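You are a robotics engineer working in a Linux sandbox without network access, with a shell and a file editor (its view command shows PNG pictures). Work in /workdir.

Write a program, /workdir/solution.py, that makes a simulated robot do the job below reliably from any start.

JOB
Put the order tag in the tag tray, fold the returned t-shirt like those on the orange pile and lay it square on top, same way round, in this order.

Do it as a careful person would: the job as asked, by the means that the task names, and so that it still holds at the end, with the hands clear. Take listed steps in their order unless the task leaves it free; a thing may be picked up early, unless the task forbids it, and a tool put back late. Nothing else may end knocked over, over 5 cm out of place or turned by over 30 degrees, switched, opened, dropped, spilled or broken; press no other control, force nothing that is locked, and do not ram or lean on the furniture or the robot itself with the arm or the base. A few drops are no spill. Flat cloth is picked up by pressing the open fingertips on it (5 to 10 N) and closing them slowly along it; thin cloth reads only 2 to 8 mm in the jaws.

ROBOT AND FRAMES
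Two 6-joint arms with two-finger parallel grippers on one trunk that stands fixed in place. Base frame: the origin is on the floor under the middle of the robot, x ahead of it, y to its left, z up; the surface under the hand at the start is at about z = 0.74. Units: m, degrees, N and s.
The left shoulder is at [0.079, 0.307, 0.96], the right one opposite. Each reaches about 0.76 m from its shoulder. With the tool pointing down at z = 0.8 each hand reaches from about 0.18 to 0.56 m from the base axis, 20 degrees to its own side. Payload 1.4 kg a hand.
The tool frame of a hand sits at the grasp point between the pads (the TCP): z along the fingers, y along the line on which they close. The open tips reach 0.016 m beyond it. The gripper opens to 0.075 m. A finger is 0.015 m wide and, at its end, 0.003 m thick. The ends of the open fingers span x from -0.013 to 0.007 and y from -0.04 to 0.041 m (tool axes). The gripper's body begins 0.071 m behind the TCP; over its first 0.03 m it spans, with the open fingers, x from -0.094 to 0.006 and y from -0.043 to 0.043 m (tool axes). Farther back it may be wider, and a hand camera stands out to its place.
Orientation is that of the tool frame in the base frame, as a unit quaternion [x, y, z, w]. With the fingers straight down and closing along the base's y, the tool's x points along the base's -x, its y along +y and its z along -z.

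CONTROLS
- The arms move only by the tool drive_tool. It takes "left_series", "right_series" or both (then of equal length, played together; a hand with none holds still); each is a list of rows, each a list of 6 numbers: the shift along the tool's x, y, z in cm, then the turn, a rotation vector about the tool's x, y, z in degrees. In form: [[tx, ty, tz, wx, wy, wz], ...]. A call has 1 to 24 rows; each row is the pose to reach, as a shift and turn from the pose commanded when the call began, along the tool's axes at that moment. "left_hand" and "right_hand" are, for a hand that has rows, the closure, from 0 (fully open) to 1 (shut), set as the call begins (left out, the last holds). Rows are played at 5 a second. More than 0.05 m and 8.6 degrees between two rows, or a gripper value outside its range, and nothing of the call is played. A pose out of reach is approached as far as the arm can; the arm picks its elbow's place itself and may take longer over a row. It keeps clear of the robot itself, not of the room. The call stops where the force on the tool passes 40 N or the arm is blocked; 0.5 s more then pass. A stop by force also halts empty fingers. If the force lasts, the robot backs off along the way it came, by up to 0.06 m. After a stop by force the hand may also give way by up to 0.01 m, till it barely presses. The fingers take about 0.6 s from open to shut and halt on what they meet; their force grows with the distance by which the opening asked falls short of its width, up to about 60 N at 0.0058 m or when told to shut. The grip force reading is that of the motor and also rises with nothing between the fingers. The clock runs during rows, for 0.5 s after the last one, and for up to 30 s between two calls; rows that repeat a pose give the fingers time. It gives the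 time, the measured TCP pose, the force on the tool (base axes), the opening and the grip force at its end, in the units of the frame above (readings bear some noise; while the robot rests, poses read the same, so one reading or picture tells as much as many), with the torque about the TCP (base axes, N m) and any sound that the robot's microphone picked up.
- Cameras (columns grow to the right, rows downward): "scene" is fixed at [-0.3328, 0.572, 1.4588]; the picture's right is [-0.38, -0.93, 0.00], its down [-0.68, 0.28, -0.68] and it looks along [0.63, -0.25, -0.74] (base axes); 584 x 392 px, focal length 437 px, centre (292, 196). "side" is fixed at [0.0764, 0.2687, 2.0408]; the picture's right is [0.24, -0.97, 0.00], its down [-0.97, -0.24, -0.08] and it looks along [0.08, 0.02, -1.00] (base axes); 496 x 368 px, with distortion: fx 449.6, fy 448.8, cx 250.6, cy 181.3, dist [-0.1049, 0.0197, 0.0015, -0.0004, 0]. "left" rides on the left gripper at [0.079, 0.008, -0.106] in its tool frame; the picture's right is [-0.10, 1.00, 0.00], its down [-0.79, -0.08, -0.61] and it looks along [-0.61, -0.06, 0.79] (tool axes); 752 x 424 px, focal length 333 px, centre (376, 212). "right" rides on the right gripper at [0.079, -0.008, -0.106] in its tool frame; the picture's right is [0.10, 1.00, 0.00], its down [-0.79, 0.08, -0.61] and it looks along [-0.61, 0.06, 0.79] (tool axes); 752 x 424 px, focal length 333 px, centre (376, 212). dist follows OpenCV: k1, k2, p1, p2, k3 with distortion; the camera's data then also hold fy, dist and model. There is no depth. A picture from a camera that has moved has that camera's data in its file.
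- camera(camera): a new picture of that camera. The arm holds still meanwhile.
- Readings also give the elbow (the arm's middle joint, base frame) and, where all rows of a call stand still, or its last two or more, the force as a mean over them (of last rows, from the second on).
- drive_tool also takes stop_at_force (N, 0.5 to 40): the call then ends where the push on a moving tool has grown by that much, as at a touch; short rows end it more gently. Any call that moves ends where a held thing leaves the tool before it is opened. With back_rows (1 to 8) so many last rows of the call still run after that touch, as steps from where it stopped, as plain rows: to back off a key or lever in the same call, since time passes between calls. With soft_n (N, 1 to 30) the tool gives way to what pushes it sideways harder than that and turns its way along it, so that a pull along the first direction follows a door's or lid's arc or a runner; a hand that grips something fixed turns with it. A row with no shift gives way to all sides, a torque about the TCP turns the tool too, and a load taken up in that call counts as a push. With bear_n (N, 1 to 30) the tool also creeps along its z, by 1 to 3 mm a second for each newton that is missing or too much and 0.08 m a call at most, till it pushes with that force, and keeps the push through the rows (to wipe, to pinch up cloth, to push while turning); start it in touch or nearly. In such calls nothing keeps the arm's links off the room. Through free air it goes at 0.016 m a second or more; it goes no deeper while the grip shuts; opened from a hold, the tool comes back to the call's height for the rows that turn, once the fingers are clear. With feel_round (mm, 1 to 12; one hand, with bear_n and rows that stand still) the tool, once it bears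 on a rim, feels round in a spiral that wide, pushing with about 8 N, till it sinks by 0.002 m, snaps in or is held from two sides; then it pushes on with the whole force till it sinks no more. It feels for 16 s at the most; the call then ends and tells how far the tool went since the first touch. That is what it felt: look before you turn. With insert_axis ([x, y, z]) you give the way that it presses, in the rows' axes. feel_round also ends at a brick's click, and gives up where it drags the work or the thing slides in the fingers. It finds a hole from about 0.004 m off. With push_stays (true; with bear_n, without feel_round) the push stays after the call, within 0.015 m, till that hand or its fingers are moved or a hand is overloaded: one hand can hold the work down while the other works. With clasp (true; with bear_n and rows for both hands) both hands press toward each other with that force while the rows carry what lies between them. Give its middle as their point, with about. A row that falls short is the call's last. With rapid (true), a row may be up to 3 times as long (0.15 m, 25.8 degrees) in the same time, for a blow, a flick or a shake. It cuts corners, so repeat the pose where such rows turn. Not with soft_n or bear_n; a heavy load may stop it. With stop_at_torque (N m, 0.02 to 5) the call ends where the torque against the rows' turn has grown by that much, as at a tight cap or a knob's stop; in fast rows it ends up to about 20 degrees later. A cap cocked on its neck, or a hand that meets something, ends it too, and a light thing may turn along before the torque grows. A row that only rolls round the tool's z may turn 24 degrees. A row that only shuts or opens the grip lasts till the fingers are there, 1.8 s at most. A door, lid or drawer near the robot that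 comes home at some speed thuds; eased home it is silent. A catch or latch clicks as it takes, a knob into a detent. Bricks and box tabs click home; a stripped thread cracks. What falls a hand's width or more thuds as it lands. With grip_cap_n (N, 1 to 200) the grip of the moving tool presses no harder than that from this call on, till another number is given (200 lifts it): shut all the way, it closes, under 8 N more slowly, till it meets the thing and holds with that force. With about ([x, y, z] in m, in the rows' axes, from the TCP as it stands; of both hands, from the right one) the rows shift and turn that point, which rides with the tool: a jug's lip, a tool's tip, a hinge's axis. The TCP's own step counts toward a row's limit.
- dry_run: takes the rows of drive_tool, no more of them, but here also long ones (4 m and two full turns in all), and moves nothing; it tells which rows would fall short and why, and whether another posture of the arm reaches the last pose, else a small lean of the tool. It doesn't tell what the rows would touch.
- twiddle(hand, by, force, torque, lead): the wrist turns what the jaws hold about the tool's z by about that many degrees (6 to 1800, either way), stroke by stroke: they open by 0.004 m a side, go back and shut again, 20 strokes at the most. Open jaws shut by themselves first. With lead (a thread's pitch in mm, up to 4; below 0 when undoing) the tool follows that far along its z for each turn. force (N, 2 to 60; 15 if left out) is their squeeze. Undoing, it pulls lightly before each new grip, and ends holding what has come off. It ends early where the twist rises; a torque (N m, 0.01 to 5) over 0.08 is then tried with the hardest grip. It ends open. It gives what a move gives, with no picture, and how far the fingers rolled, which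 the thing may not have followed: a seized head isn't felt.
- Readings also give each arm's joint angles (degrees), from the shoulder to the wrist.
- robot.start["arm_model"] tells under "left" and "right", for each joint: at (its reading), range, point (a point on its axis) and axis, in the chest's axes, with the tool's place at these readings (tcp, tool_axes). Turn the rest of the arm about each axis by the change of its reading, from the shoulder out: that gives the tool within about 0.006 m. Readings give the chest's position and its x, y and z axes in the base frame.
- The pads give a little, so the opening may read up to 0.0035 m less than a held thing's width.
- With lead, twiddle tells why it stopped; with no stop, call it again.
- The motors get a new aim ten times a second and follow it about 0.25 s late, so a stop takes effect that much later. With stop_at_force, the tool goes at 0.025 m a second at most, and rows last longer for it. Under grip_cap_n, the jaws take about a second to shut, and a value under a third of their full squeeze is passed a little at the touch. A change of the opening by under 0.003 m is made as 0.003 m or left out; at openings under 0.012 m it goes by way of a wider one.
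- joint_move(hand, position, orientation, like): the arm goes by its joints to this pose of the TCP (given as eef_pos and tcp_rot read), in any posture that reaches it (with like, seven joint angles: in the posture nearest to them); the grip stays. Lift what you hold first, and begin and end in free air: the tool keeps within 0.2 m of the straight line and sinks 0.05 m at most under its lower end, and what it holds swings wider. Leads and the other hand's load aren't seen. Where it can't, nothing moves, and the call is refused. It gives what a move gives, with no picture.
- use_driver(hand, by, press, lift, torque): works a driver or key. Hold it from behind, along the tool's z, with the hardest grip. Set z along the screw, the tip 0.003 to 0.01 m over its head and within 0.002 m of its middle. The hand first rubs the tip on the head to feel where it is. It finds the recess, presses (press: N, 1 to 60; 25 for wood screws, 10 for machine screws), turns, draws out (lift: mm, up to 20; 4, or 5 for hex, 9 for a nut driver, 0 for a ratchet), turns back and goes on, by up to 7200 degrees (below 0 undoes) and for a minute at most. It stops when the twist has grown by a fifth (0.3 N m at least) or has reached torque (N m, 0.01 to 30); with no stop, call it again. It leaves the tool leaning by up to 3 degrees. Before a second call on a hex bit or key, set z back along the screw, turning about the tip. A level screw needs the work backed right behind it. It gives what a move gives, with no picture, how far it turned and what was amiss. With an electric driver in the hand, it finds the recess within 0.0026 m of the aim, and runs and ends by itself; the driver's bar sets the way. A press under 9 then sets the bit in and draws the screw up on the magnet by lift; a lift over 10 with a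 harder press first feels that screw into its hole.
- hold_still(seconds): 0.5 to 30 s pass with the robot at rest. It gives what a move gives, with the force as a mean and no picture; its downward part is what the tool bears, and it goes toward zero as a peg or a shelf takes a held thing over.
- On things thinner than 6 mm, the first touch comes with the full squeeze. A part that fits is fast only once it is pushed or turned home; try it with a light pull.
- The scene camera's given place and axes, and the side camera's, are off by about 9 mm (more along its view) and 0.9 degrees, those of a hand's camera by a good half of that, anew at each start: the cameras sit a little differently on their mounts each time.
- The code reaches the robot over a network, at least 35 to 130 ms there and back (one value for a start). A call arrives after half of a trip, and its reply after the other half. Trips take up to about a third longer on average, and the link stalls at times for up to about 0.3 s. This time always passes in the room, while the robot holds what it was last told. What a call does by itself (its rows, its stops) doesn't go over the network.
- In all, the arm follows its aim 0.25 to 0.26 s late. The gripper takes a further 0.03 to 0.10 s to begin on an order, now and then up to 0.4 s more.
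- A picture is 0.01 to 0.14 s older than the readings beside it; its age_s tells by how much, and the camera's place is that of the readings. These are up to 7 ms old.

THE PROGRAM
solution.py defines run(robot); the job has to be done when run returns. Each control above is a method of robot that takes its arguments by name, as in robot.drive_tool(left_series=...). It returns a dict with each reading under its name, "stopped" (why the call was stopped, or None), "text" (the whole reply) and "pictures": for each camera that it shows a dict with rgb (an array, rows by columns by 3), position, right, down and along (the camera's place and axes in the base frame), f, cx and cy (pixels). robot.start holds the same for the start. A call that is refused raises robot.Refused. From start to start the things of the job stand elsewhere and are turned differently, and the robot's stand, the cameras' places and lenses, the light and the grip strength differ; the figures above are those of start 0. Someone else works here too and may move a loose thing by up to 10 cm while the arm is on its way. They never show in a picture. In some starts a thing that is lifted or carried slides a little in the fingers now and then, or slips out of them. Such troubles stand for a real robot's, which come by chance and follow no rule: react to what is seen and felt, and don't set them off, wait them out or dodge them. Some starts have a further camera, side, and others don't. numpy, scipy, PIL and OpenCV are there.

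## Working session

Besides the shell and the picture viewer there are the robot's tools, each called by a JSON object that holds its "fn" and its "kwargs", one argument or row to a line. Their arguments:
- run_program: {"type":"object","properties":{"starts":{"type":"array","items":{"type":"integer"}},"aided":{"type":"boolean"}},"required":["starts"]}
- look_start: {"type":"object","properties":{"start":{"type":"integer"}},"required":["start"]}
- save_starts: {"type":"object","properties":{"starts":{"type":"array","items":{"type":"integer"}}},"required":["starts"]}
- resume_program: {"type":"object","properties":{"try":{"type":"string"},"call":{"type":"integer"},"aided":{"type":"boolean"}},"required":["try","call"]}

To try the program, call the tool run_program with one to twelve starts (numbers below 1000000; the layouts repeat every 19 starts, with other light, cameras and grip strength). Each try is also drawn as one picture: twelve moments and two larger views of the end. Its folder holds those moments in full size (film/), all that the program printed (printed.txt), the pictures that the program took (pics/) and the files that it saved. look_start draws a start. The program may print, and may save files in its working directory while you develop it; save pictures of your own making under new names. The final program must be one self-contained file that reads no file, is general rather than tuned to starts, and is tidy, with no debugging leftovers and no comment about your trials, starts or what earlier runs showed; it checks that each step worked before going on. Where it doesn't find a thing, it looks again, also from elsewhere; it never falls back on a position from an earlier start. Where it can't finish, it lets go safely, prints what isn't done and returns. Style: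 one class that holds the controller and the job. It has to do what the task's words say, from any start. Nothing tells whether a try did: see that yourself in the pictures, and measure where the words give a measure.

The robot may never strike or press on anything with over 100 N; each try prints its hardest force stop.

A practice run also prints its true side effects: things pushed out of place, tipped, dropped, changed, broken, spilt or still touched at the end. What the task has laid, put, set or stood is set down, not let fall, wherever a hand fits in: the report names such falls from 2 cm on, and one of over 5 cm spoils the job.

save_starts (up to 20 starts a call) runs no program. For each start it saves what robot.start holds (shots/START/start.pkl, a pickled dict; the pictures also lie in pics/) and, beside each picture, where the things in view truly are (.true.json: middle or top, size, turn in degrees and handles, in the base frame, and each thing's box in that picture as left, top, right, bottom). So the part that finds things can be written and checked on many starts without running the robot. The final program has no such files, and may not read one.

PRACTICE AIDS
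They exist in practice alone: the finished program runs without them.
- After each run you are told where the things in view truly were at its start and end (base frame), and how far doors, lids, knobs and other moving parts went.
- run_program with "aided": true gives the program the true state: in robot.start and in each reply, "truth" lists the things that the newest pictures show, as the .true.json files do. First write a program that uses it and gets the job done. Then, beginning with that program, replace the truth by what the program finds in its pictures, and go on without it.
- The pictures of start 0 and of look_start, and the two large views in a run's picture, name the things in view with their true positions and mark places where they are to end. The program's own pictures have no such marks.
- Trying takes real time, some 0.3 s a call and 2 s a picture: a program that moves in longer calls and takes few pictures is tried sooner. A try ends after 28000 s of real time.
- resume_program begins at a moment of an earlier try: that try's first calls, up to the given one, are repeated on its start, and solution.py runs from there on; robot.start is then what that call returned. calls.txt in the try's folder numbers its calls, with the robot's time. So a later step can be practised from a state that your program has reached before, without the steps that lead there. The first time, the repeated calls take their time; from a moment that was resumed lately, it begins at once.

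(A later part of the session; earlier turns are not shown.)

{"fn": "run_program", "kwargs": {
  "starts": [57,58,63,64,59,60,61,62,66,68,70,75],
  "aided": true
}}

```text
start 57: the program ran to its end; ended at 1425 s after 878 calls; force stops 33, the hardest at 53 N; side effects: rn pile was pushed out of place; picture: runs/037_start57/film.png
truly, at the start (base frame, m): order tag middle [0.008, 0.515, 0.749], turned 1.0 degrees; tray top [0.163, 0.573, 0.744], turned -45.0 degrees; returned t-shirt middle [0.397, 0.339, 0.762], its own corners (two of the hem, then the upper outer ends) [[0.373, 0.289, 0.743], [0.397, 0.346, 0.742], [0.462, 0.311, 0.741], [0.291, 0.401, 0.742]], the middle of its top edge [0.411, 0.395, 0.742], 22% lying open; tag tray middle [0.163, 0.573, 0.757], turned -45.0 degrees; folded orange t-shirt middle [0.654, 0.029, 0.792], turned -69.0 degrees; folded orange t-shirt middle [0.657, 0.024, 0.771], turned -67.0 degrees; folded orange t-shirt middle [0.659, 0.033, 0.75], turned -70.0 degrees
truly, at the end (base frame, m): order tag middle [0.159, 0.573, 0.753], turned -19.0 degrees; tray top [0.159, 0.574, 0.744], turned -45.0 degrees; returned t-shirt middle [0.485, 0.1, 0.752], its own corners (two of the hem, then the upper outer ends) [[0.354, 0.049, 0.752], [0.381, 0.217, 0.746], [0.486, 0.106, 0.752], [0.558, 0.02, 0.755]], the middle of its top edge [0.591, 0.077, 0.766], 49% lying open; tag tray middle [0.159, 0.574, 0.757], turned -45.0 degrees

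start 58: the program ran to its end; ended at 846 s after 740 calls; force stops 0; side effects: none; picture: runs/037_start58/film.png
truly, at the start (base frame, m): order tag middle [0.455, -0.061, 0.749], turned 67.0 degrees; tray top [0.6, -0.139, 0.744], turned 154.0 degrees; returned t-shirt middle [0.317, -0.415, 0.762], its own corners (two of the hem, then the upper outer ends) [[0.265, -0.396, 0.743], [0.324, -0.414, 0.742], [0.297, -0.482, 0.741], [0.367, -0.303, 0.742]], the middle of its top edge [0.374, -0.423, 0.742], 22% lying open; folded orange t-shirt middle [0.177, -0.623, 0.792], turned -102.0 degrees; folded orange t-shirt middle [0.175, -0.633, 0.771], turned -101.0 degrees; folded orange t-shirt middle [0.182, -0.628, 0.75], turned -104.0 degrees
truly, at the end (base frame, m): order tag middle [0.59, -0.146, 0.753], turned 16.0 degrees; tray top [0.6, -0.139, 0.744], turned 154.0 degrees; returned t-shirt middle [0.317, -0.415, 0.762], its own corners (two of the hem, then the upper outer ends) [[0.265, -0.396, 0.743], [0.324, -0.414, 0.742], [0.297, -0.482, 0.741], [0.367, -0.303, 0.742]], the middle of its top edge [0.374, -0.423, 0.742], 22% lying open; folded orange t-shirt middle [0.177, -0.623, 0.792], turned -102.0 degrees; folded orange t-shirt middle [0.175, -0.633, 0.771], turned -101.0 degrees; folded orange t-shirt middle [0.182, -0.628, 0.75], turned -104.0 degrees

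start 63: the program ran to its end; ended at 686 s after 453 calls; force stops 0; side effects: rn tray was pushed out of place; picture: runs/037_start63/film.png
truly, at the start (base frame, m): order tag middle [0.358, -0.201, 0.749], turned -40.0 degrees; tray top [0.611, -0.144, 0.744], turned 47.0 degrees; returned t-shirt middle [0.305, -0.424, 0.762], its own corners (two of the hem, then the upper outer ends) [[0.251, -0.412, 0.743], [0.312, -0.421, 0.742], [0.294, -0.493, 0.741], [0.339, -0.305, 0.742]], the middle of its top edge [0.363, -0.423, 0.742], 22% lying open; tag tray middle [0.611, -0.144, 0.757], turned 47.0 degrees; folded orange t-shirt middle [0.092, -0.699, 0.792], turned -148.0 degrees; folded orange t-shirt middle [0.083, -0.71, 0.771], turned -146.0 degrees; folded orange t-shirt middle [0.092, -0.71, 0.75], turned -149.0 degrees
truly, at the end (base frame, m): order tag middle [0.416, -0.684, 0.753], turned -160.0 degrees; tray top [0.432, -0.675, 0.744], turned 46.0 degrees; returned t-shirt middle [0.404, -0.099, 0.68], its own corners (two of the hem, then the upper outer ends) [[0.39, -0.116, 0.677], [0.274, -0.278, 0.744], [0.566, -0.185, 0.752], [0.474, -0.014, 0.478]], the middle of its top edge [0.513, 0.05, 0.731], 41% lying open; folded orange t-shirt middle [0.092, -0.699, 0.792], turned -148.0 degrees; folded orange t-shirt middle [0.083, -0.71, 0.771], turned -146.0 degrees; folded orange t-shirt middle [0.092, -0.71, 0.75], turned -149.0 degrees; tag tray middle [0.432, -0.675, 0.757], turned 46.0 degrees

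start 64: the program ran to its end; ended at 1319 s after 842 calls; force stops 0; side effects: rn pile was pushed out of place; rn pile was pushed out of place; picture: runs/037_start64/film.png
truly, at the start (base frame, m): order tag middle [0.062, 0.477, 0.749], turned 97.0 degrees; tray top [0.163, 0.573, 0.744], turned -45.0 degrees; returned t-shirt middle [0.438, 0.234, 0.762], its own corners (two of the hem, then the upper outer ends) [[0.426, 0.18, 0.743], [0.436, 0.241, 0.742], [0.507, 0.223, 0.741], [0.319, 0.268, 0.742]], the middle of its top edge [0.437, 0.292, 0.742], 22% lying open; tag tray middle [0.163, 0.573, 0.757], turned -45.0 degrees; folded orange t-shirt middle [0.661, 0.065, 0.792], turned -13.0 degrees; folded orange t-shirt middle [0.671, 0.064, 0.771], turned -11.0 degrees; folded orange t-shirt middle [0.667, 0.07, 0.75], turned -14.0 degrees
truly, at the end (base frame, m): order tag middle [0.166, 0.579, 0.753], turned 74.0 degrees; tray top [0.164, 0.563, 0.744], turned -44.0 degrees; returned t-shirt middle [0.438, 0.251, 0.746], its own corners (two of the hem, then the upper outer ends) [[0.672, 0.376, 0.745], [0.612, 0.109, 0.746], [0.377, 0.153, 0.741], [0.395, 0.474, 0.761]], the middle of its top edge [0.312, 0.223, 0.749], 77% lying open; tag tray middle [0.164, 0.563, 0.757], turned -44.0 degrees; folded orange t-shirt middle [0.407, 0.694, 0.75], turned -13.0 degrees; folded orange t-shirt middle [0.401, 0.745, 0.792], turned -14.0 degrees; folded orange t-shirt middle [0.412, 0.739, 0.771], turned -12.0 degrees

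start 59: the program ran to its end; ended at 1516 s after 1034 calls; force stops 0; side effects: rn tray was pushed out of place; rn pile was pushed out of place; picture: runs/037_start59/film.png
truly, at the start (base frame, m): order tag middle [0.246, 0.316, 0.749], turned -34.0 degrees; tray top [0.426, 0.266, 0.744], turned -46.0 degrees; returned t-shirt middle [0.374, -0.103, 0.762], its own corners (two of the hem, then the upper outer ends) [[0.319, -0.106, 0.743], [0.38, -0.099, 0.742], [0.382, -0.173, 0.741], [0.375, 0.02, 0.742]], the middle of its top edge [0.429, -0.087, 0.742], 22% lying open; tag tray middle [0.426, 0.266, 0.757], turned -46.0 degrees
truly, at the end (base frame, m): order tag middle [0.432, 0.444, 0.753], turned -94.0 degrees; tray top [0.433, 0.445, 0.744], turned -46.0 degrees; returned t-shirt middle [0.483, 0.101, 0.745], its own corners (two of the hem, then the upper outer ends) [[0.242, 0.025, 0.767], [0.461, -0.151, 0.742], [0.682, 0.012, 0.741], [0.435, 0.305, 0.762]], the middle of its top edge [0.602, 0.238, 0.744], 88% lying open; tag tray middle [0.433, 0.445, 0.757], turned -46.0 degrees; folded orange t-shirt middle [0.537, -0.452, 0.792], turned -91.0 degrees; folded orange t-shirt middle [0.543, -0.459, 0.771], turned -92.0 degrees; folded orange t-shirt middle [0.543, -0.459, 0.75], turned -92.0 degrees

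start 60: the program ran to its end; ended at 976 s after 705 calls; force stops 0; side effects: none; picture: runs/037_start60/film.png
truly, at the start (base frame, m): order tag middle [0.508, 0.039, 0.749], turned 97.0 degrees; tray top [0.57, 0.19, 0.744], turned -90.0 degrees; returned t-shirt middle [0.52, -0.231, 0.762], its own corners (two of the hem, then the upper outer ends) [[0.484, -0.273, 0.743], [0.521, -0.224, 0.742], [0.576, -0.273, 0.741], [0.432, -0.145, 0.742]], the middle of its top edge [0.547, -0.18, 0.742], 22% lying open; tag tray middle [0.57, 0.19, 0.757], turned -90.0 degrees
truly, at the end (base frame, m): order tag middle [0.58, 0.191, 0.753], turned 78.0 degrees; tray top [0.573, 0.192, 0.744], turned -90.0 degrees; returned t-shirt middle [0.542, -0.617, 0.816], its own corners (two of the hem, then the upper outer ends) [[0.639, -0.618, 0.813], [0.623, -0.673, 0.814], [0.544, -0.624, 0.809], [0.556, -0.558, 0.812]], the middle of its top edge [0.643, -0.658, 0.804], 27% lying open; folded orange t-shirt middle [0.549, -0.619, 0.792], turned -114.0 degrees; folded orange t-shirt middle [0.553, -0.628, 0.771], turned -112.0 degrees

start 61: the program ran to its end; ended at 916 s after 652 calls; force stops 0; side effects: rn tray was pushed out of place; picture: runs/037_start61/film.png
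truly, at the start (base frame, m): order tag middle [0.39, 0.147, 0.749], turned 71.0 degrees; tray top [0.52, 0.24, 0.744], turned -90.0 degrees; returned t-shirt middle [0.519, -0.112, 0.762], its own corners (two of the hem, then the upper outer ends) [[0.477, -0.148, 0.743], [0.522, -0.106, 0.742], [0.567, -0.164, 0.741], [0.447, -0.013, 0.742]], the middle of its top edge [0.554, -0.067, 0.742], 22% lying open; tag tray middle [0.52, 0.24, 0.757], turned -90.0 degrees
truly, at the end (base frame, m): order tag middle [0.518, 0.403, 0.753], turned 38.0 degrees; tray top [0.515, 0.401, 0.744], turned -90.0 degrees; returned t-shirt middle [0.439, 0.02, 0.746], its own corners (two of the hem, then the upper outer ends) [[0.665, 0.178, 0.742], [0.666, -0.106, 0.747], [0.309, -0.161, 0.753], [0.315, 0.171, 0.741]], the middle of its top edge [0.243, 0.006, 0.742], 88% lying open; folded orange t-shirt middle [0.552, -0.478, 0.792], turned -108.0 degrees; folded orange t-shirt middle [0.552, -0.488, 0.771], turned -107.0 degrees; folded orange t-shirt middle [0.559, -0.482, 0.75], turned -109.0 degrees; ear plug box middle [0.38, 0.773, 0.783], turned -88.0 degrees; tag tray middle [0.515, 0.401, 0.757], turned -90.0 degrees

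start 62: the program ran to its end; ended at 766 s after 490 calls; force stops 0; side effects: rn tray was pushed out of place; picture: runs/037_start62/film.png
truly, at the start (base frame, m): order tag middle [0.308, -0.062, 0.749], turned -10.0 degrees; tray top [0.406, 0.225, 0.744], turned -5.0 degrees; returned t-shirt middle [0.447, -0.23, 0.762], its own corners (two of the hem, then the upper outer ends) [[0.392, -0.236, 0.743], [0.453, -0.226, 0.742], [0.459, -0.299, 0.741], [0.443, -0.107, 0.742]], the middle of its top edge [0.502, -0.211, 0.742], 22% lying open; tag tray middle [0.406, 0.225, 0.757], turned -5.0 degrees; folded orange t-shirt middle [0.498, -0.552, 0.792], turned -106.0 degrees; folded orange t-shirt middle [0.498, -0.563, 0.771], turned -105.0 degrees; folded orange t-shirt middle [0.505, -0.557, 0.75], turned -108.0 degrees
truly, at the end (base frame, m): order tag middle [0.416, 0.295, 0.753], turned 84.0 degrees; tray top [0.41, 0.295, 0.744], turned -4.0 degrees; returned t-shirt middle [0.516, -0.157, 0.746], its own corners (two of the hem, then the upper outer ends) [[0.459, 0.04, 0.742], [0.278, -0.094, 0.742], [0.437, -0.4, 0.741], [0.714, -0.061, 0.747]], the middle of its top edge [0.658, -0.285, 0.742], 85% lying open; folded orange t-shirt middle [0.498, -0.552, 0.792], turned -106.0 degrees; tag tray middle [0.41, 0.295, 0.757], turned -4.0 degrees; folded orange t-shirt middle [0.498, -0.563, 0.771], turned -105.0 degrees; folded orange t-shirt middle [0.505, -0.557, 0.75], turned -108.0 degrees

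start 66: the program ran to its end; ended at 1648 s after 1151 calls; force stops 18, the hardest at 67 N; side effects: rn pile was pushed out of place; rn pile was pushed out of place; rn tray was pushed out of place; picture: runs/037_start66/film.png
truly, at the start (base frame, m): order tag middle [0.377, 0.306, 0.749], turned -157.0 degrees; tray top [0.57, 0.24, 0.744], turned -90.0 degrees; returned t-shirt middle [0.564, -0.151, 0.762], its own corners (two of the hem, then the upper outer ends) [[0.509, -0.155, 0.743], [0.57, -0.147, 0.742], [0.573, -0.22, 0.741], [0.563, -0.028, 0.742]], the middle of its top edge [0.619, -0.134, 0.742], 22% lying open; tag tray middle [0.57, 0.24, 0.757], turned -90.0 degrees
truly, at the end (base frame, m): order tag middle [0.583, 0.399, 0.753], turned 174.0 degrees; tray top [0.577, 0.399, 0.744], turned -90.0 degrees; returned t-shirt middle [0.501, -0.445, 0.759], its own corners (two of the hem, then the upper outer ends) [[0.564, -0.549, 0.741], [0.594, -0.428, 0.752], [0.457, -0.409, 0.746], [0.535, -0.443, 0.741]], the middle of its top edge [0.435, -0.31, 0.746], 25% lying open

start 68: the program ran to its end; ended at 1066 s after 708 calls; force stops 1, the hardest at 42 N; side effects: none; picture: runs/037_start68/film.png
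truly, at the start (base frame, m): order tag middle [0.348, -0.02, 0.749], turned -177.0 degrees; tray top [0.52, 0.14, 0.744], turned -90.0 degrees; returned t-shirt middle [0.444, -0.234, 0.762], its own corners (two of the hem, then the upper outer ends) [[0.389, -0.239, 0.743], [0.45, -0.23, 0.742], [0.453, -0.304, 0.741], [0.443, -0.111, 0.742]], the middle of its top edge [0.499, -0.217, 0.742], 22% lying open; tag tray middle [0.52, 0.14, 0.757], turned -90.0 degrees
truly, at the end (base frame, m): order tag middle [0.523, 0.14, 0.753], turned -169.0 degrees; tray top [0.522, 0.141, 0.744], turned -90.0 degrees; returned t-shirt middle [0.496, -0.612, 0.816], its own corners (two of the hem, then the upper outer ends) [[0.619, -0.625, 0.812], [0.543, -0.678, 0.815], [0.549, -0.625, 0.828], [0.5, -0.593, 0.815]], the middle of its top edge [0.6, -0.648, 0.809], 28% lying open; folded orange t-shirt middle [0.505, -0.613, 0.792], turned -121.0 degrees; folded orange t-shirt middle [0.504, -0.619, 0.771], turned -120.0 degrees; folded orange t-shirt middle [0.505, -0.619, 0.75], turned -120.0 degrees

start 70: the program ran to its end; ended at 1106 s after 757 calls; force stops 0; side effects: none; picture: runs/037_start70/film.png
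truly, at the start (base frame, m): order tag middle [0.33, 0.279, 0.749], turned -76.0 degrees; tray top [0.52, 0.24, 0.744], turned -90.0 degrees; returned t-shirt middle [0.403, -0.171, 0.762], its own corners (two of the hem, then the upper outer ends) [[0.35, -0.188, 0.743], [0.408, -0.166, 0.742], [0.427, -0.237, 0.741], [0.376, -0.052, 0.742]], the middle of its top edge [0.453, -0.143, 0.742], 22% lying open; tag tray middle [0.52, 0.24, 0.757], turned -90.0 degrees
truly, at the end (base frame, m): order tag middle [0.524, 0.239, 0.753], turned -97.0 degrees; tray top [0.524, 0.241, 0.744], turned -90.0 degrees; returned t-shirt middle [0.572, -0.508, 0.815], its own corners (two of the hem, then the upper outer ends) [[0.672, -0.459, 0.812], [0.682, -0.551, 0.817], [0.538, -0.55, 0.816], [0.532, -0.43, 0.81]], the middle of its top edge [0.679, -0.514, 0.809], 28% lying open; ear plug box middle [0.38, 0.773, 0.783], turned -88.0 degrees; folded orange t-shirt middle [0.586, -0.515, 0.792], turned -89.0 degrees

start 75: the program ran to its end; ended at 1437 s after 1021 calls; force stops 0; side effects: none; picture: runs/037_start75/film.png
truly, at the start (base frame, m): order tag middle [0.334, 0.178, 0.749], turned -40.0 degrees; tray top [0.514, 0.204, 0.744], turned -177.0 degrees; returned t-shirt middle [0.466, -0.232, 0.762], its own corners (two of the hem, then the upper outer ends) [[0.417, -0.257, 0.743], [0.47, -0.226, 0.742], [0.5, -0.293, 0.741], [0.419, -0.118, 0.742]], the middle of its top edge [0.511, -0.196, 0.742], 22% lying open; tag tray middle [0.514, 0.204, 0.757], turned -177.0 degrees
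truly, at the end (base frame, m): order tag middle [0.522, 0.211, 0.753], turned -100.0 degrees; tray top [0.517, 0.209, 0.744], turned -177.0 degrees; returned t-shirt middle [0.559, -0.545, 0.816], its own corners (two of the hem, then the upper outer ends) [[0.611, -0.436, 0.816], [0.649, -0.512, 0.812], [0.553, -0.619, 0.829], [0.525, -0.491, 0.812]], the middle of its top edge [0.655, -0.498, 0.812], 27% lying open; ear plug box middle [0.43, 0.723, 0.783], turned -88.0 degrees; folded orange t-shirt middle [0.574, -0.55, 0.792], turned -64.0 degrees; folded orange t-shirt middle [0.581, -0.559, 0.771], turned -63.0 degrees
```

```bash
cd /workdir; cat dev/tr.sh; for n in 57 58 63; do echo "=== $n"; cat runs/037_start$n/printed.txt; dev/tr.sh 037_start$n 220; done
```

```text
#!/bin/bash
grep "^\[" /workdir/runs/$1/trace.txt | grep -v "pinch \|shirt area\|Traceback\|FAILED line" | sed 's/t=[0-9]*\/[0-9]* //; s/array//g; s/; the commanded pose.*//; s/  */ /g; s/0\././g; s/(the readings are from after the stop)//' | cut -c1-${2:-230}
=== 57
[0] STEP survey
[49] STEP put_tag_in_tray
[61] STOP stopped in row 3 (left hand): the force on the tool passed its limit at 40 N 
[61] SHORT left cmd [.005 .525 .755] read [.004 .524 .763] .326 [-.1, -1.1, 2.2]
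[90] STEP fold_and_pile
[102] pile guess [6.540e-01 2.000e-02 2.249e+01] seen [ .644 .029 22.499] [ .654 .029 21. ] [[1.0, -6.0, 2.0], [6.0, 2.0, -1.0]]
[114] pile to [ .46 .66 22.499]
[123] pile guess [.639 .093 2.301] seen [ .65 .096 -1.576] [ .66 .091 -2. ] [[-1.0, -8.0, 1.0], [2.0, -7.0, 1.0]]
[127] STOP stopped in row 4 (left hand): the force on the tool passed its limit at 40 N 
[127] SHORT left cmd [.64 .118 .757] read [.672 .216 .762] 2.02 [-.8, .6, .9]
[132] pile guess [ .634 .02 -3.72 ] seen [ .65 .095 -1.552] [ .66 .091 -2. ] [[-1.0, -8.0, 1.0], [2.0, -7.0, 1.0]]
[136] STOP stopped in row 4 (left hand): the force on the tool passed its limit at 40 N 
[136] SHORT left cmd [.642 .092 .759] read [.668 .213 .76 ] .83 [.9, .0, .4]
[141] pile guess [ .634 .018 -3.697] seen [ .651 .095 -1.62 ] [ .66 .091 -2. ] [[-1.0, -8.0, 1.0], [2.0, -7.0, 1.0]]
[145] STOP stopped in row 5 (left hand): the force on the tool passed its limit at 40 N 
[145] SHORT left cmd [.641 .094 .756] read [.67 .203 .76 ] 1.246 [1.4, -.2, -.4]
[150] pile guess [ .635 .018 -3.764] seen [ .651 .096 -1.475] [ .66 .091 -2. ] [[-1.0, -8.0, 1.0], [2.0, -7.0, 1.0]]
[154] STOP stopped in row 4 (left hand): the force on the tool passed its limit at 40 N 
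[154] SHORT left cmd [.642 .092 .757] read [.671 .213 .761] .992 [-2.2, -.4, -.9]
[159] pile guess [ .635 .019 -3.62 ] seen [ .651 .095 -1.541] [ .66 .091 -2. ] [[-1.0, -8.0, 1.0], [2.0, -7.0, 1.0]]
[163] STOP stopped in row 4 (left hand): the force on the tool passed its limit at 40 N 
[163] SHORT left cmd [.642 .093 .756] read [.671 .212 .76 ] 1.35 [-1.5, .4, .2]
[168] pile guess [ .635 .019 -3.685] seen [ .65 .095 -1.557] [ .66 .091 -2. ] [[-1.0, -8.0, 1.0], [2.0, -7.0, 1.0]]
[172] STOP stopped in row 5 (left hand): the force on the tool passed its limit at 40 N 
[172] SHORT left cmd [.641 .094 .757] read [.669 .196 .76 ] .948 [-1.3, .4, .6]
[177] pile guess [ .634 .019 -3.702] seen [ .65 .095 -1.513] [ .66 .091 -2. ] [[-1.0, -8.0, 1.0], [2.0, -7.0, 1.0]]
[181] STOP stopped in row 4 (left hand): the force on the tool passed its limit at 40 N 
[181] SHORT left cmd [.641 .093 .756] read [.668 .214 .76 ] 1.219 [2.1, -.7, .5]
[186] pile guess [ .635 .019 -3.657] seen [ .65 .095 -1.532] [ .66 .091 -2. ] [[-1.0, -8.0, 1.0], [2.0, -7.0, 1.0]]
[190] STOP stopped in row 7 (left hand): the force on the tool passed its limit at 40 N 
[190] SHORT left cmd [.641 .094 .757] read [.669 .18 .76 ] 1.593 [-.8, .0, .7]
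[195] pile guess [ .634 .019 -3.677] seen [ .651 .087 -3.85 ] [ .66 .082 -4. ] [[.0, -7.0, 1.0], [2.0, -7.0, .0]]
[199] STOP stopped in row 4 (left hand): the force on the tool passed its limit at 40 N 
[199] SHORT left cmd [.663 .142 .758] read [.674 .207 .76 ] 1.107 [-1.8, -.8, .3]
[204] pile guess [ .647 .068 -5.199] seen [ .651 .087 -3.902] [ .66 .082 -4. ] [[.0, -7.0, 1.0], [2.0, -7.0, .0]]
[208] STOP stopped in row 5 (left hand): the force on the tool passed its limit at 40 N 
[208] SHORT left cmd [.654 .119 .757] read [.675 .199 .76 ] 1.19 [-1.7, .7, 1.0]
[213] pile guess [ .641 .045 -6.038] seen [ .651 .087 -3.857] [ .66 .082 -4. ] [[.0, -7.0, 1.0], [2.0, -7.0, .0]]
[217] STOP stopped in row 4 (left hand): the force on the tool passed its limit at 40 N 
[217] SHORT left cmd [.654 .118 .756] read [.675 .204 .76 ] 1.621 [-2.1, .9, .6]
[222] pile guess [ .641 .045 -5.992] seen [ .651 .087 -3.859] [ .66 .082 -4. ] [[.0, -7.0, 1.0], [2.0, -7.0, .0]]
[226] STOP stopped in row 3 (left hand): the force on the tool passed its limit at 40 N 
[226] SHORT left cmd [.652 .118 .756] read [.675 .211 .761] 1.372 [-2.5, .3, 1.3]
[231] pile guess [ .641 .045 -5.995] seen [ .651 .087 -3.802] [ .66 .082 -4. ] [[.0, -7.0, 1.0], [2.0, -7.0, .0]]
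[235] STOP stopped in row 4 (left hand): the force on the tool passed its limit at 40 N 
[235] SHORT left cmd [.652 .118 .757] read [.674 .2 .761] 1.25 [-2.7, .2, -.8]
[240] pile guess [ .64 .045 -5.938] seen [ .651 .088 -3.851] [ .66 .082 -4. ] [[.0, -7.0, 1.0], [2.0, -7.0, .0]]
[244] STOP stopped in row 4 (left hand): the force on the tool passed its limit at 40 N 
[244] SHORT left cmd [.653 .119 .756] read [.674 .201 .76 ] 1.291 [-1.8, .2, .3]
[249] pile guess [ .64 .046 -5.987] seen [ .651 .087 -3.788] [ .66 .082 -4. ] [[.0, -7.0, 1.0], [2.0, -7.0, .0]]
[253] STOP stopped in row 3 (left hand): the force on the tool passed its limit at 40 N 
[253] SHORT left cmd [.653 .118 .756] read [.676 .21 .76 ] .899 [-2.7, -.6, .7]
[258] pile guess [ .641 .045 -5.923] seen [ .651 .087 -3.767] [ .66 .082 -4. ] [[.0, -7.0, 1.0], [2.0, -7.0, .0]]
[262] STOP stopped in row 4 (left hand): the force on the tool passed its limit at 40 N 
[262] SHORT left cmd [.652 .119 .755] read [.675 .204 .76 ] 1.39 [-2.2, .8, .7]
[267] pile guess [ .641 .045 -5.903] seen [ .65 .088 -3.757] [ .66 .082 -4. ] [[.0, -7.0, 1.0], [2.0, -7.0, .0]]
[271] STOP stopped in row 4 (left hand): the force on the tool passed its limit at 40 N 
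[271] SHORT left cmd [.655 .12 .756] read [.674 .209 .76 ] .911 [-1.8, -.1, .9]
[276] pile guess [ .64 .045 -5.893] seen [ .651 .088 -3.878] [ .66 .082 -4. ] [[.0, -7.0, 1.0], [2.0, -7.0, .0]]
[280] STOP stopped in row 3 (left hand): the force on the tool passed its limit at 40 N 
[280] SHORT left cmd [.653 .118 .758] read [.676 .211 .762] .919 [2.8, .0, -.5]
[285] pile guess [ .641 .045 -6.014] seen [ .65 .087 -3.905] [ .66 .082 -4. ] [[.0, -7.0, 1.0], [2.0, -7.0, .0]]
[289] STOP stopped in row 5 (left hand): the force on the tool passed its limit at 40 N 
[289] SHORT left cmd [.654 .115 .756] read [.675 .195 .76 ] 1.168 [.3, .3, .0]
[294] pile guess [ .64 .044 -6.041] seen [ .651 .088 -3.753] [ .66 .082 -4. ] [[.0, -7.0, 1.0], [2.0, -7.0, .0]]
[298] STOP stopped in row 4 (left hand): the force on the tool passed its limit at 40 N 
[298] SHORT left cmd [.654 .118 .756] read [.675 .21 .76 ] 1.248 [.7, -.9, -.6]
[303] pile guess [ .64 .045 -5.889] seen [ .651 .087 -3.914] [ .66 .082 -4. ] [[.0, -7.0, 1.0], [2.0, -7.0, .0]]
[307] STOP stopped in row 6 (left hand): the force on the tool passed its limit at 40 N 
[307] SHORT left cmd [.662 .14 .754] read [.674 .18 .76 ] 1.976 [.0, -.2, .6]
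[312] pile guess [ .647 .068 -5.263] seen [ .651 .087 -3.845] [ .66 .082 -4. ] [[.0, -7.0, 1.0], [2.0, -7.0, .0]]
[316] STOP stopped in row 4 (left hand): the force on the tool passed its limit at 40 N 
[316] SHORT left cmd [.652 .118 .758] read [.675 .206 .761] 1.157 [-1.8, .3, -.2]
[321] pile guess [ .641 .045 -5.981] seen [ .651 .087 -3.696] [ .66 .082 -4. ] [[.0, -7.0, 1.0], [2.0, -7.0, .0]]
[325] STOP stopped in row 5 (left hand): the force on the tool passed its limit at 40 N 
[325] SHORT left cmd [.653 .118 .757] read [.672 .195 .76 ] 1.32 [-2.1, 1.2, .2]
[330] pile guess [ .641 .045 -5.832] seen [ .651 .088 -3.876] [ .66 .082 -4. ] [[.0, -7.0, 1.0], [2.0, -7.0, .0]]
[334] STOP stopped in row 3 (left hand): the force on the tool passed its limit at 40 N 
[334] SHORT left cmd [.654 .119 .755] read [.675 .211 .76 ] 1.183 [-2.5, .7, -.6]
[339] pile guess [ .641 .045 -6.012] seen [ .651 .088 -3.811] [ .66 .082 -4. ] [[.0, -7.0, 1.0], [2.0, -7.0, .0]]
[343] STOP stopped in row 4 (left hand): the force on the tool passed its limit at 40 N 
[343] SHORT left cmd [.654 .119 .756] read [.676 .207 .76 ] 1.41 [-1.9, .0, .9]
[348] pile guess [ .641 .045 -5.947] seen [ .651 .088 -3.854] [ .66 .082 -4. ] [[.0, -7.0, 1.0], [2.0, -7.0, .0]]
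[352] STOP stopped in row 4 (left hand): the force on the tool passed its limit at 40 N 
[352] SHORT left cmd [.653 .12 .755] read [.675 .205 .76 ] 1.266 [4.0, .1, .7]
[357] pile guess [ .64 .046 -5.99 ] seen [ .651 .087 -3.867] [ .66 .082 -4. ] [[.0, -7.0, 1.0], [2.0, -7.0, .0]]
[361] STOP stopped in row 4 (left hand): the force on the tool passed its limit at 40 N 
[361] SHORT left cmd [.653 .119 .756] read [.675 .206 .76 ] 1.392 [-2.3, .1, .3]
[366] pile guess [ .64 .045 -6.003] seen [ .651 .087 -3.954] [ .66 .082 -4. ] [[.0, -7.0, 1.0], [2.0, -7.0, .0]]
[370] STOP stopped in row 4 (left hand): the force on the tool passed its limit at 40 N 
[370] SHORT left cmd [.661 .14 .757] read [.675 .199 .761] .912 [-1.7, -.3, 1.2]
[375] pile guess [ .647 .068 -5.304] seen [ .651 .087 -3.879] [ .66 .082 -4. ] [[.0, -7.0, 1.0], [2.0, -7.0, .0]]
[379] STOP stopped in row 4 (left hand): the force on the tool passed its limit at 40 N 
[379] SHORT left cmd [.661 .14 .756] read [.676 .206 .761] 1.339 [-2.7, -.3, .3]
[384] pile guess [ .647 .069 -5.229] seen [ .651 .087 -3.986] [ .66 .082 -4. ] [[.0, -7.0, 1.0], [2.0, -7.0, .0]]
[388] STOP stopped in row 3 (left hand): the force on the tool passed its limit at 40 N 
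[388] SHORT left cmd [.662 .141 .757] read [.675 .209 .761] .799 [-2.1, .5, -.3]
[393] pile guess [ .647 .068 -5.336] seen [ .651 .088 -3.817] [ .66 .082 -4. ] [[.0, -7.0, 1.0], [2.0, -7.0, .0]]
[397] STOP stopped in row 5 (left hand): the force on the tool passed its limit at 40 N 
[397] SHORT left cmd [.662 .142 .756] read [.676 .19 .76 ] 1.471 [-1.6, .0, -.2]
[402] pile guess [ .647 .069 -5.167] seen [ .651 .087 -3.902] [ .66 .082 -4. ] [[.0, -7.0, 1.0], [2.0, -7.0, .0]]
[402] SLID False [ .191 -.573 -26.401]
[426] grasp None
[426] fetch
[461] grasp None
[461] fetch
[496] grasp any
[510] width .468
[510] lay .44 [ .38 .38 -3. ] .25
[542] grasp any
[556] width .478
[556] lay .44 [ .38 .38 -3. ] .25
[588] grasp ('hem', 'hem', True)
[602] width .346
[602] lay .346 [ .36 .14 -1. ] .33
[622] grasp ('hem', 'hem', True)
[630] EMPTY ['left']
[636] EMPTY ['left']
[648] width .356
[648] lay .356 [ .36 .14 -1. ] .33
[667] grasp ('hem', 'sleeve', False)
[679] width .312
[679] lay .312 [.64 .12 5. ] -.34
[698] grasp any
[703] SHORT left cmd [.66 .21 .761] read [.672 .2 .795] 6.005 [-13.3, 5.8, 3.9]
[704] STOP stopped in row 2 (left hand): the force on the tool passed its limit at 53 N 
[704] SHORT left cmd [.66 .21 .752] read [.681 .196 .81 ] 8.633 [-6.1, 2.6, 11.2]
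[704] SHORT right cmd [ .458 -.09 .763] read [ .457 -.091 .773] .598 [-.1, .8, -.5]
[708] EMPTY ['left']
[720] SHORT left cmd [.445 .247 1.268] read [.449 .238 1.186] 21.379 [-1.7, -.3, -3.4]
[720] SHORT right cmd [ .434 -.195 1.267] read [ .431 -.194 1.177] 19.628 [-2.2, .0, -3.5]
[720] width None
[720] SETDOWN {'left': True, 'right': True}
[720] lay .3 [ .36 .35 -3. ] .2
[752] grasp any
[768] width .425
[768] lay .425 [ .38 .38 -3. ] .25
[800] grasp any
[813] width .439
[813] lay .439 [ .38 .38 -3. ] .25
[845] grasp ('hem', 'hem', False)
[858] width .274
[858] lay .274 [ .36 .14 -1. ] .33
[878] FAILED ", line 2117, in logged
[878] end
=== 58
[0] STEP survey
[49] STEP put_tag_in_tray
[81] STEP fold_and_pile
[113] grasp None
[113] fetch
[122] EMPTY ['left']
[131] EMPTY ['left']
[140] EMPTY ['left']
[142] SETDOWN {'left': True, 'right': False}
[170] grasp None
[170] fetch
[179] EMPTY ['left']
[188] EMPTY ['left']
[197] EMPTY ['left']
[199] SETDOWN {'left': True, 'right': False}
[227] grasp None
[227] fetch
[236] EMPTY ['left']
[245] EMPTY ['left']
[254] EMPTY ['left']
[256] SETDOWN {'left': True, 'right': False}
[284] grasp None
[284] fetch
[293] EMPTY ['left']
[302] EMPTY ['left']
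[311] EMPTY ['left']
[313] SETDOWN {'left': True, 'right': False}
[341] grasp None
[341] fetch
[350] EMPTY ['left']
[359] EMPTY ['left']
[368] EMPTY ['left']
[370] SETDOWN {'left': True, 'right': False}
[398] grasp None
[398] fetch
[407] EMPTY ['left']
[416] EMPTY ['left']
[425] EMPTY ['left']
[427] SETDOWN {'left': True, 'right': False}
[455] grasp None
[455] fetch
[464] EMPTY ['left']
[473] EMPTY ['left']
[482] EMPTY ['left']
[484] SETDOWN {'left': True, 'right': False}
[512] grasp None
[512] fetch
[521] EMPTY ['left']
[530] EMPTY ['left']
[539] EMPTY ['left']
[541] SETDOWN {'left': True, 'right': False}
[569] grasp None
[569] fetch
[578] EMPTY ['left']
[587] EMPTY ['left']
[596] EMPTY ['left']
[598] SETDOWN {'left': True, 'right': False}
[626] grasp None
[626] fetch
[635] EMPTY ['left']
[644] EMPTY ['left']
[653] EMPTY ['left']
[655] SETDOWN {'left': True, 'right': False}
[683] grasp None
[683] fetch
[692] EMPTY ['left']
[701] EMPTY ['left']
[710] EMPTY ['left']
[712] SETDOWN {'left': True, 'right': False}
[740] FAILED ", line 2117, in logged
[740] end
=== 63
[0] STEP survey
[45] STEP put_tag_in_tray
[73] STEP fold_and_pile
[81] tray from [ .62 -.141 45.873] to [ .44 -.68 45.873]
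[98] TRAY True [ .437 -.683 44.951] [.432, -.675, .757] 46.0
[122] grasp None
[122] fetch
[145] grasp None
[145] fetch
[168] grasp any
[182] width .362
[182] lay .362 [ .38 -.37 3. ] .25
[201] grasp ('hem', 'hem', True)
[215] width .294
[215] lay .294 [ .65 -.11 25. ] -.42
[234] grasp ('hem', 'hem', True)
[246] width .216
[246] lay .216 [ .65 -.11 25. ] -.42
[265] grasp ('sleeve', 'hem', False)
[277] width .313
[277] lay .313 [ .63 -.14 -5. ] -.34
[296] grasp ('hem', 'hem', True)
[309] width .292
[309] lay .292 [ .65 -.11 25. ] -.42
[328] grasp ('sleeve', 'hem', False)
[341] width .363
[341] lay .363 [ .65 -.11 -5. ] -.34
[360] grasp ('sleeve', 'hem', True)
[370] width .174
[370] lay .174 [ .33 -.32 25. ] .33
[389] grasp any
[402] width .353
[402] lay .353 [ .37 -.37 3. ] .33
[421] grasp ('sleeve', 'hem', True)
[434] width .358
[434] lay .358 [ .33 -.11 -1. ] .34
[453] FAILED ", line 2117, in logged
[453] end
```

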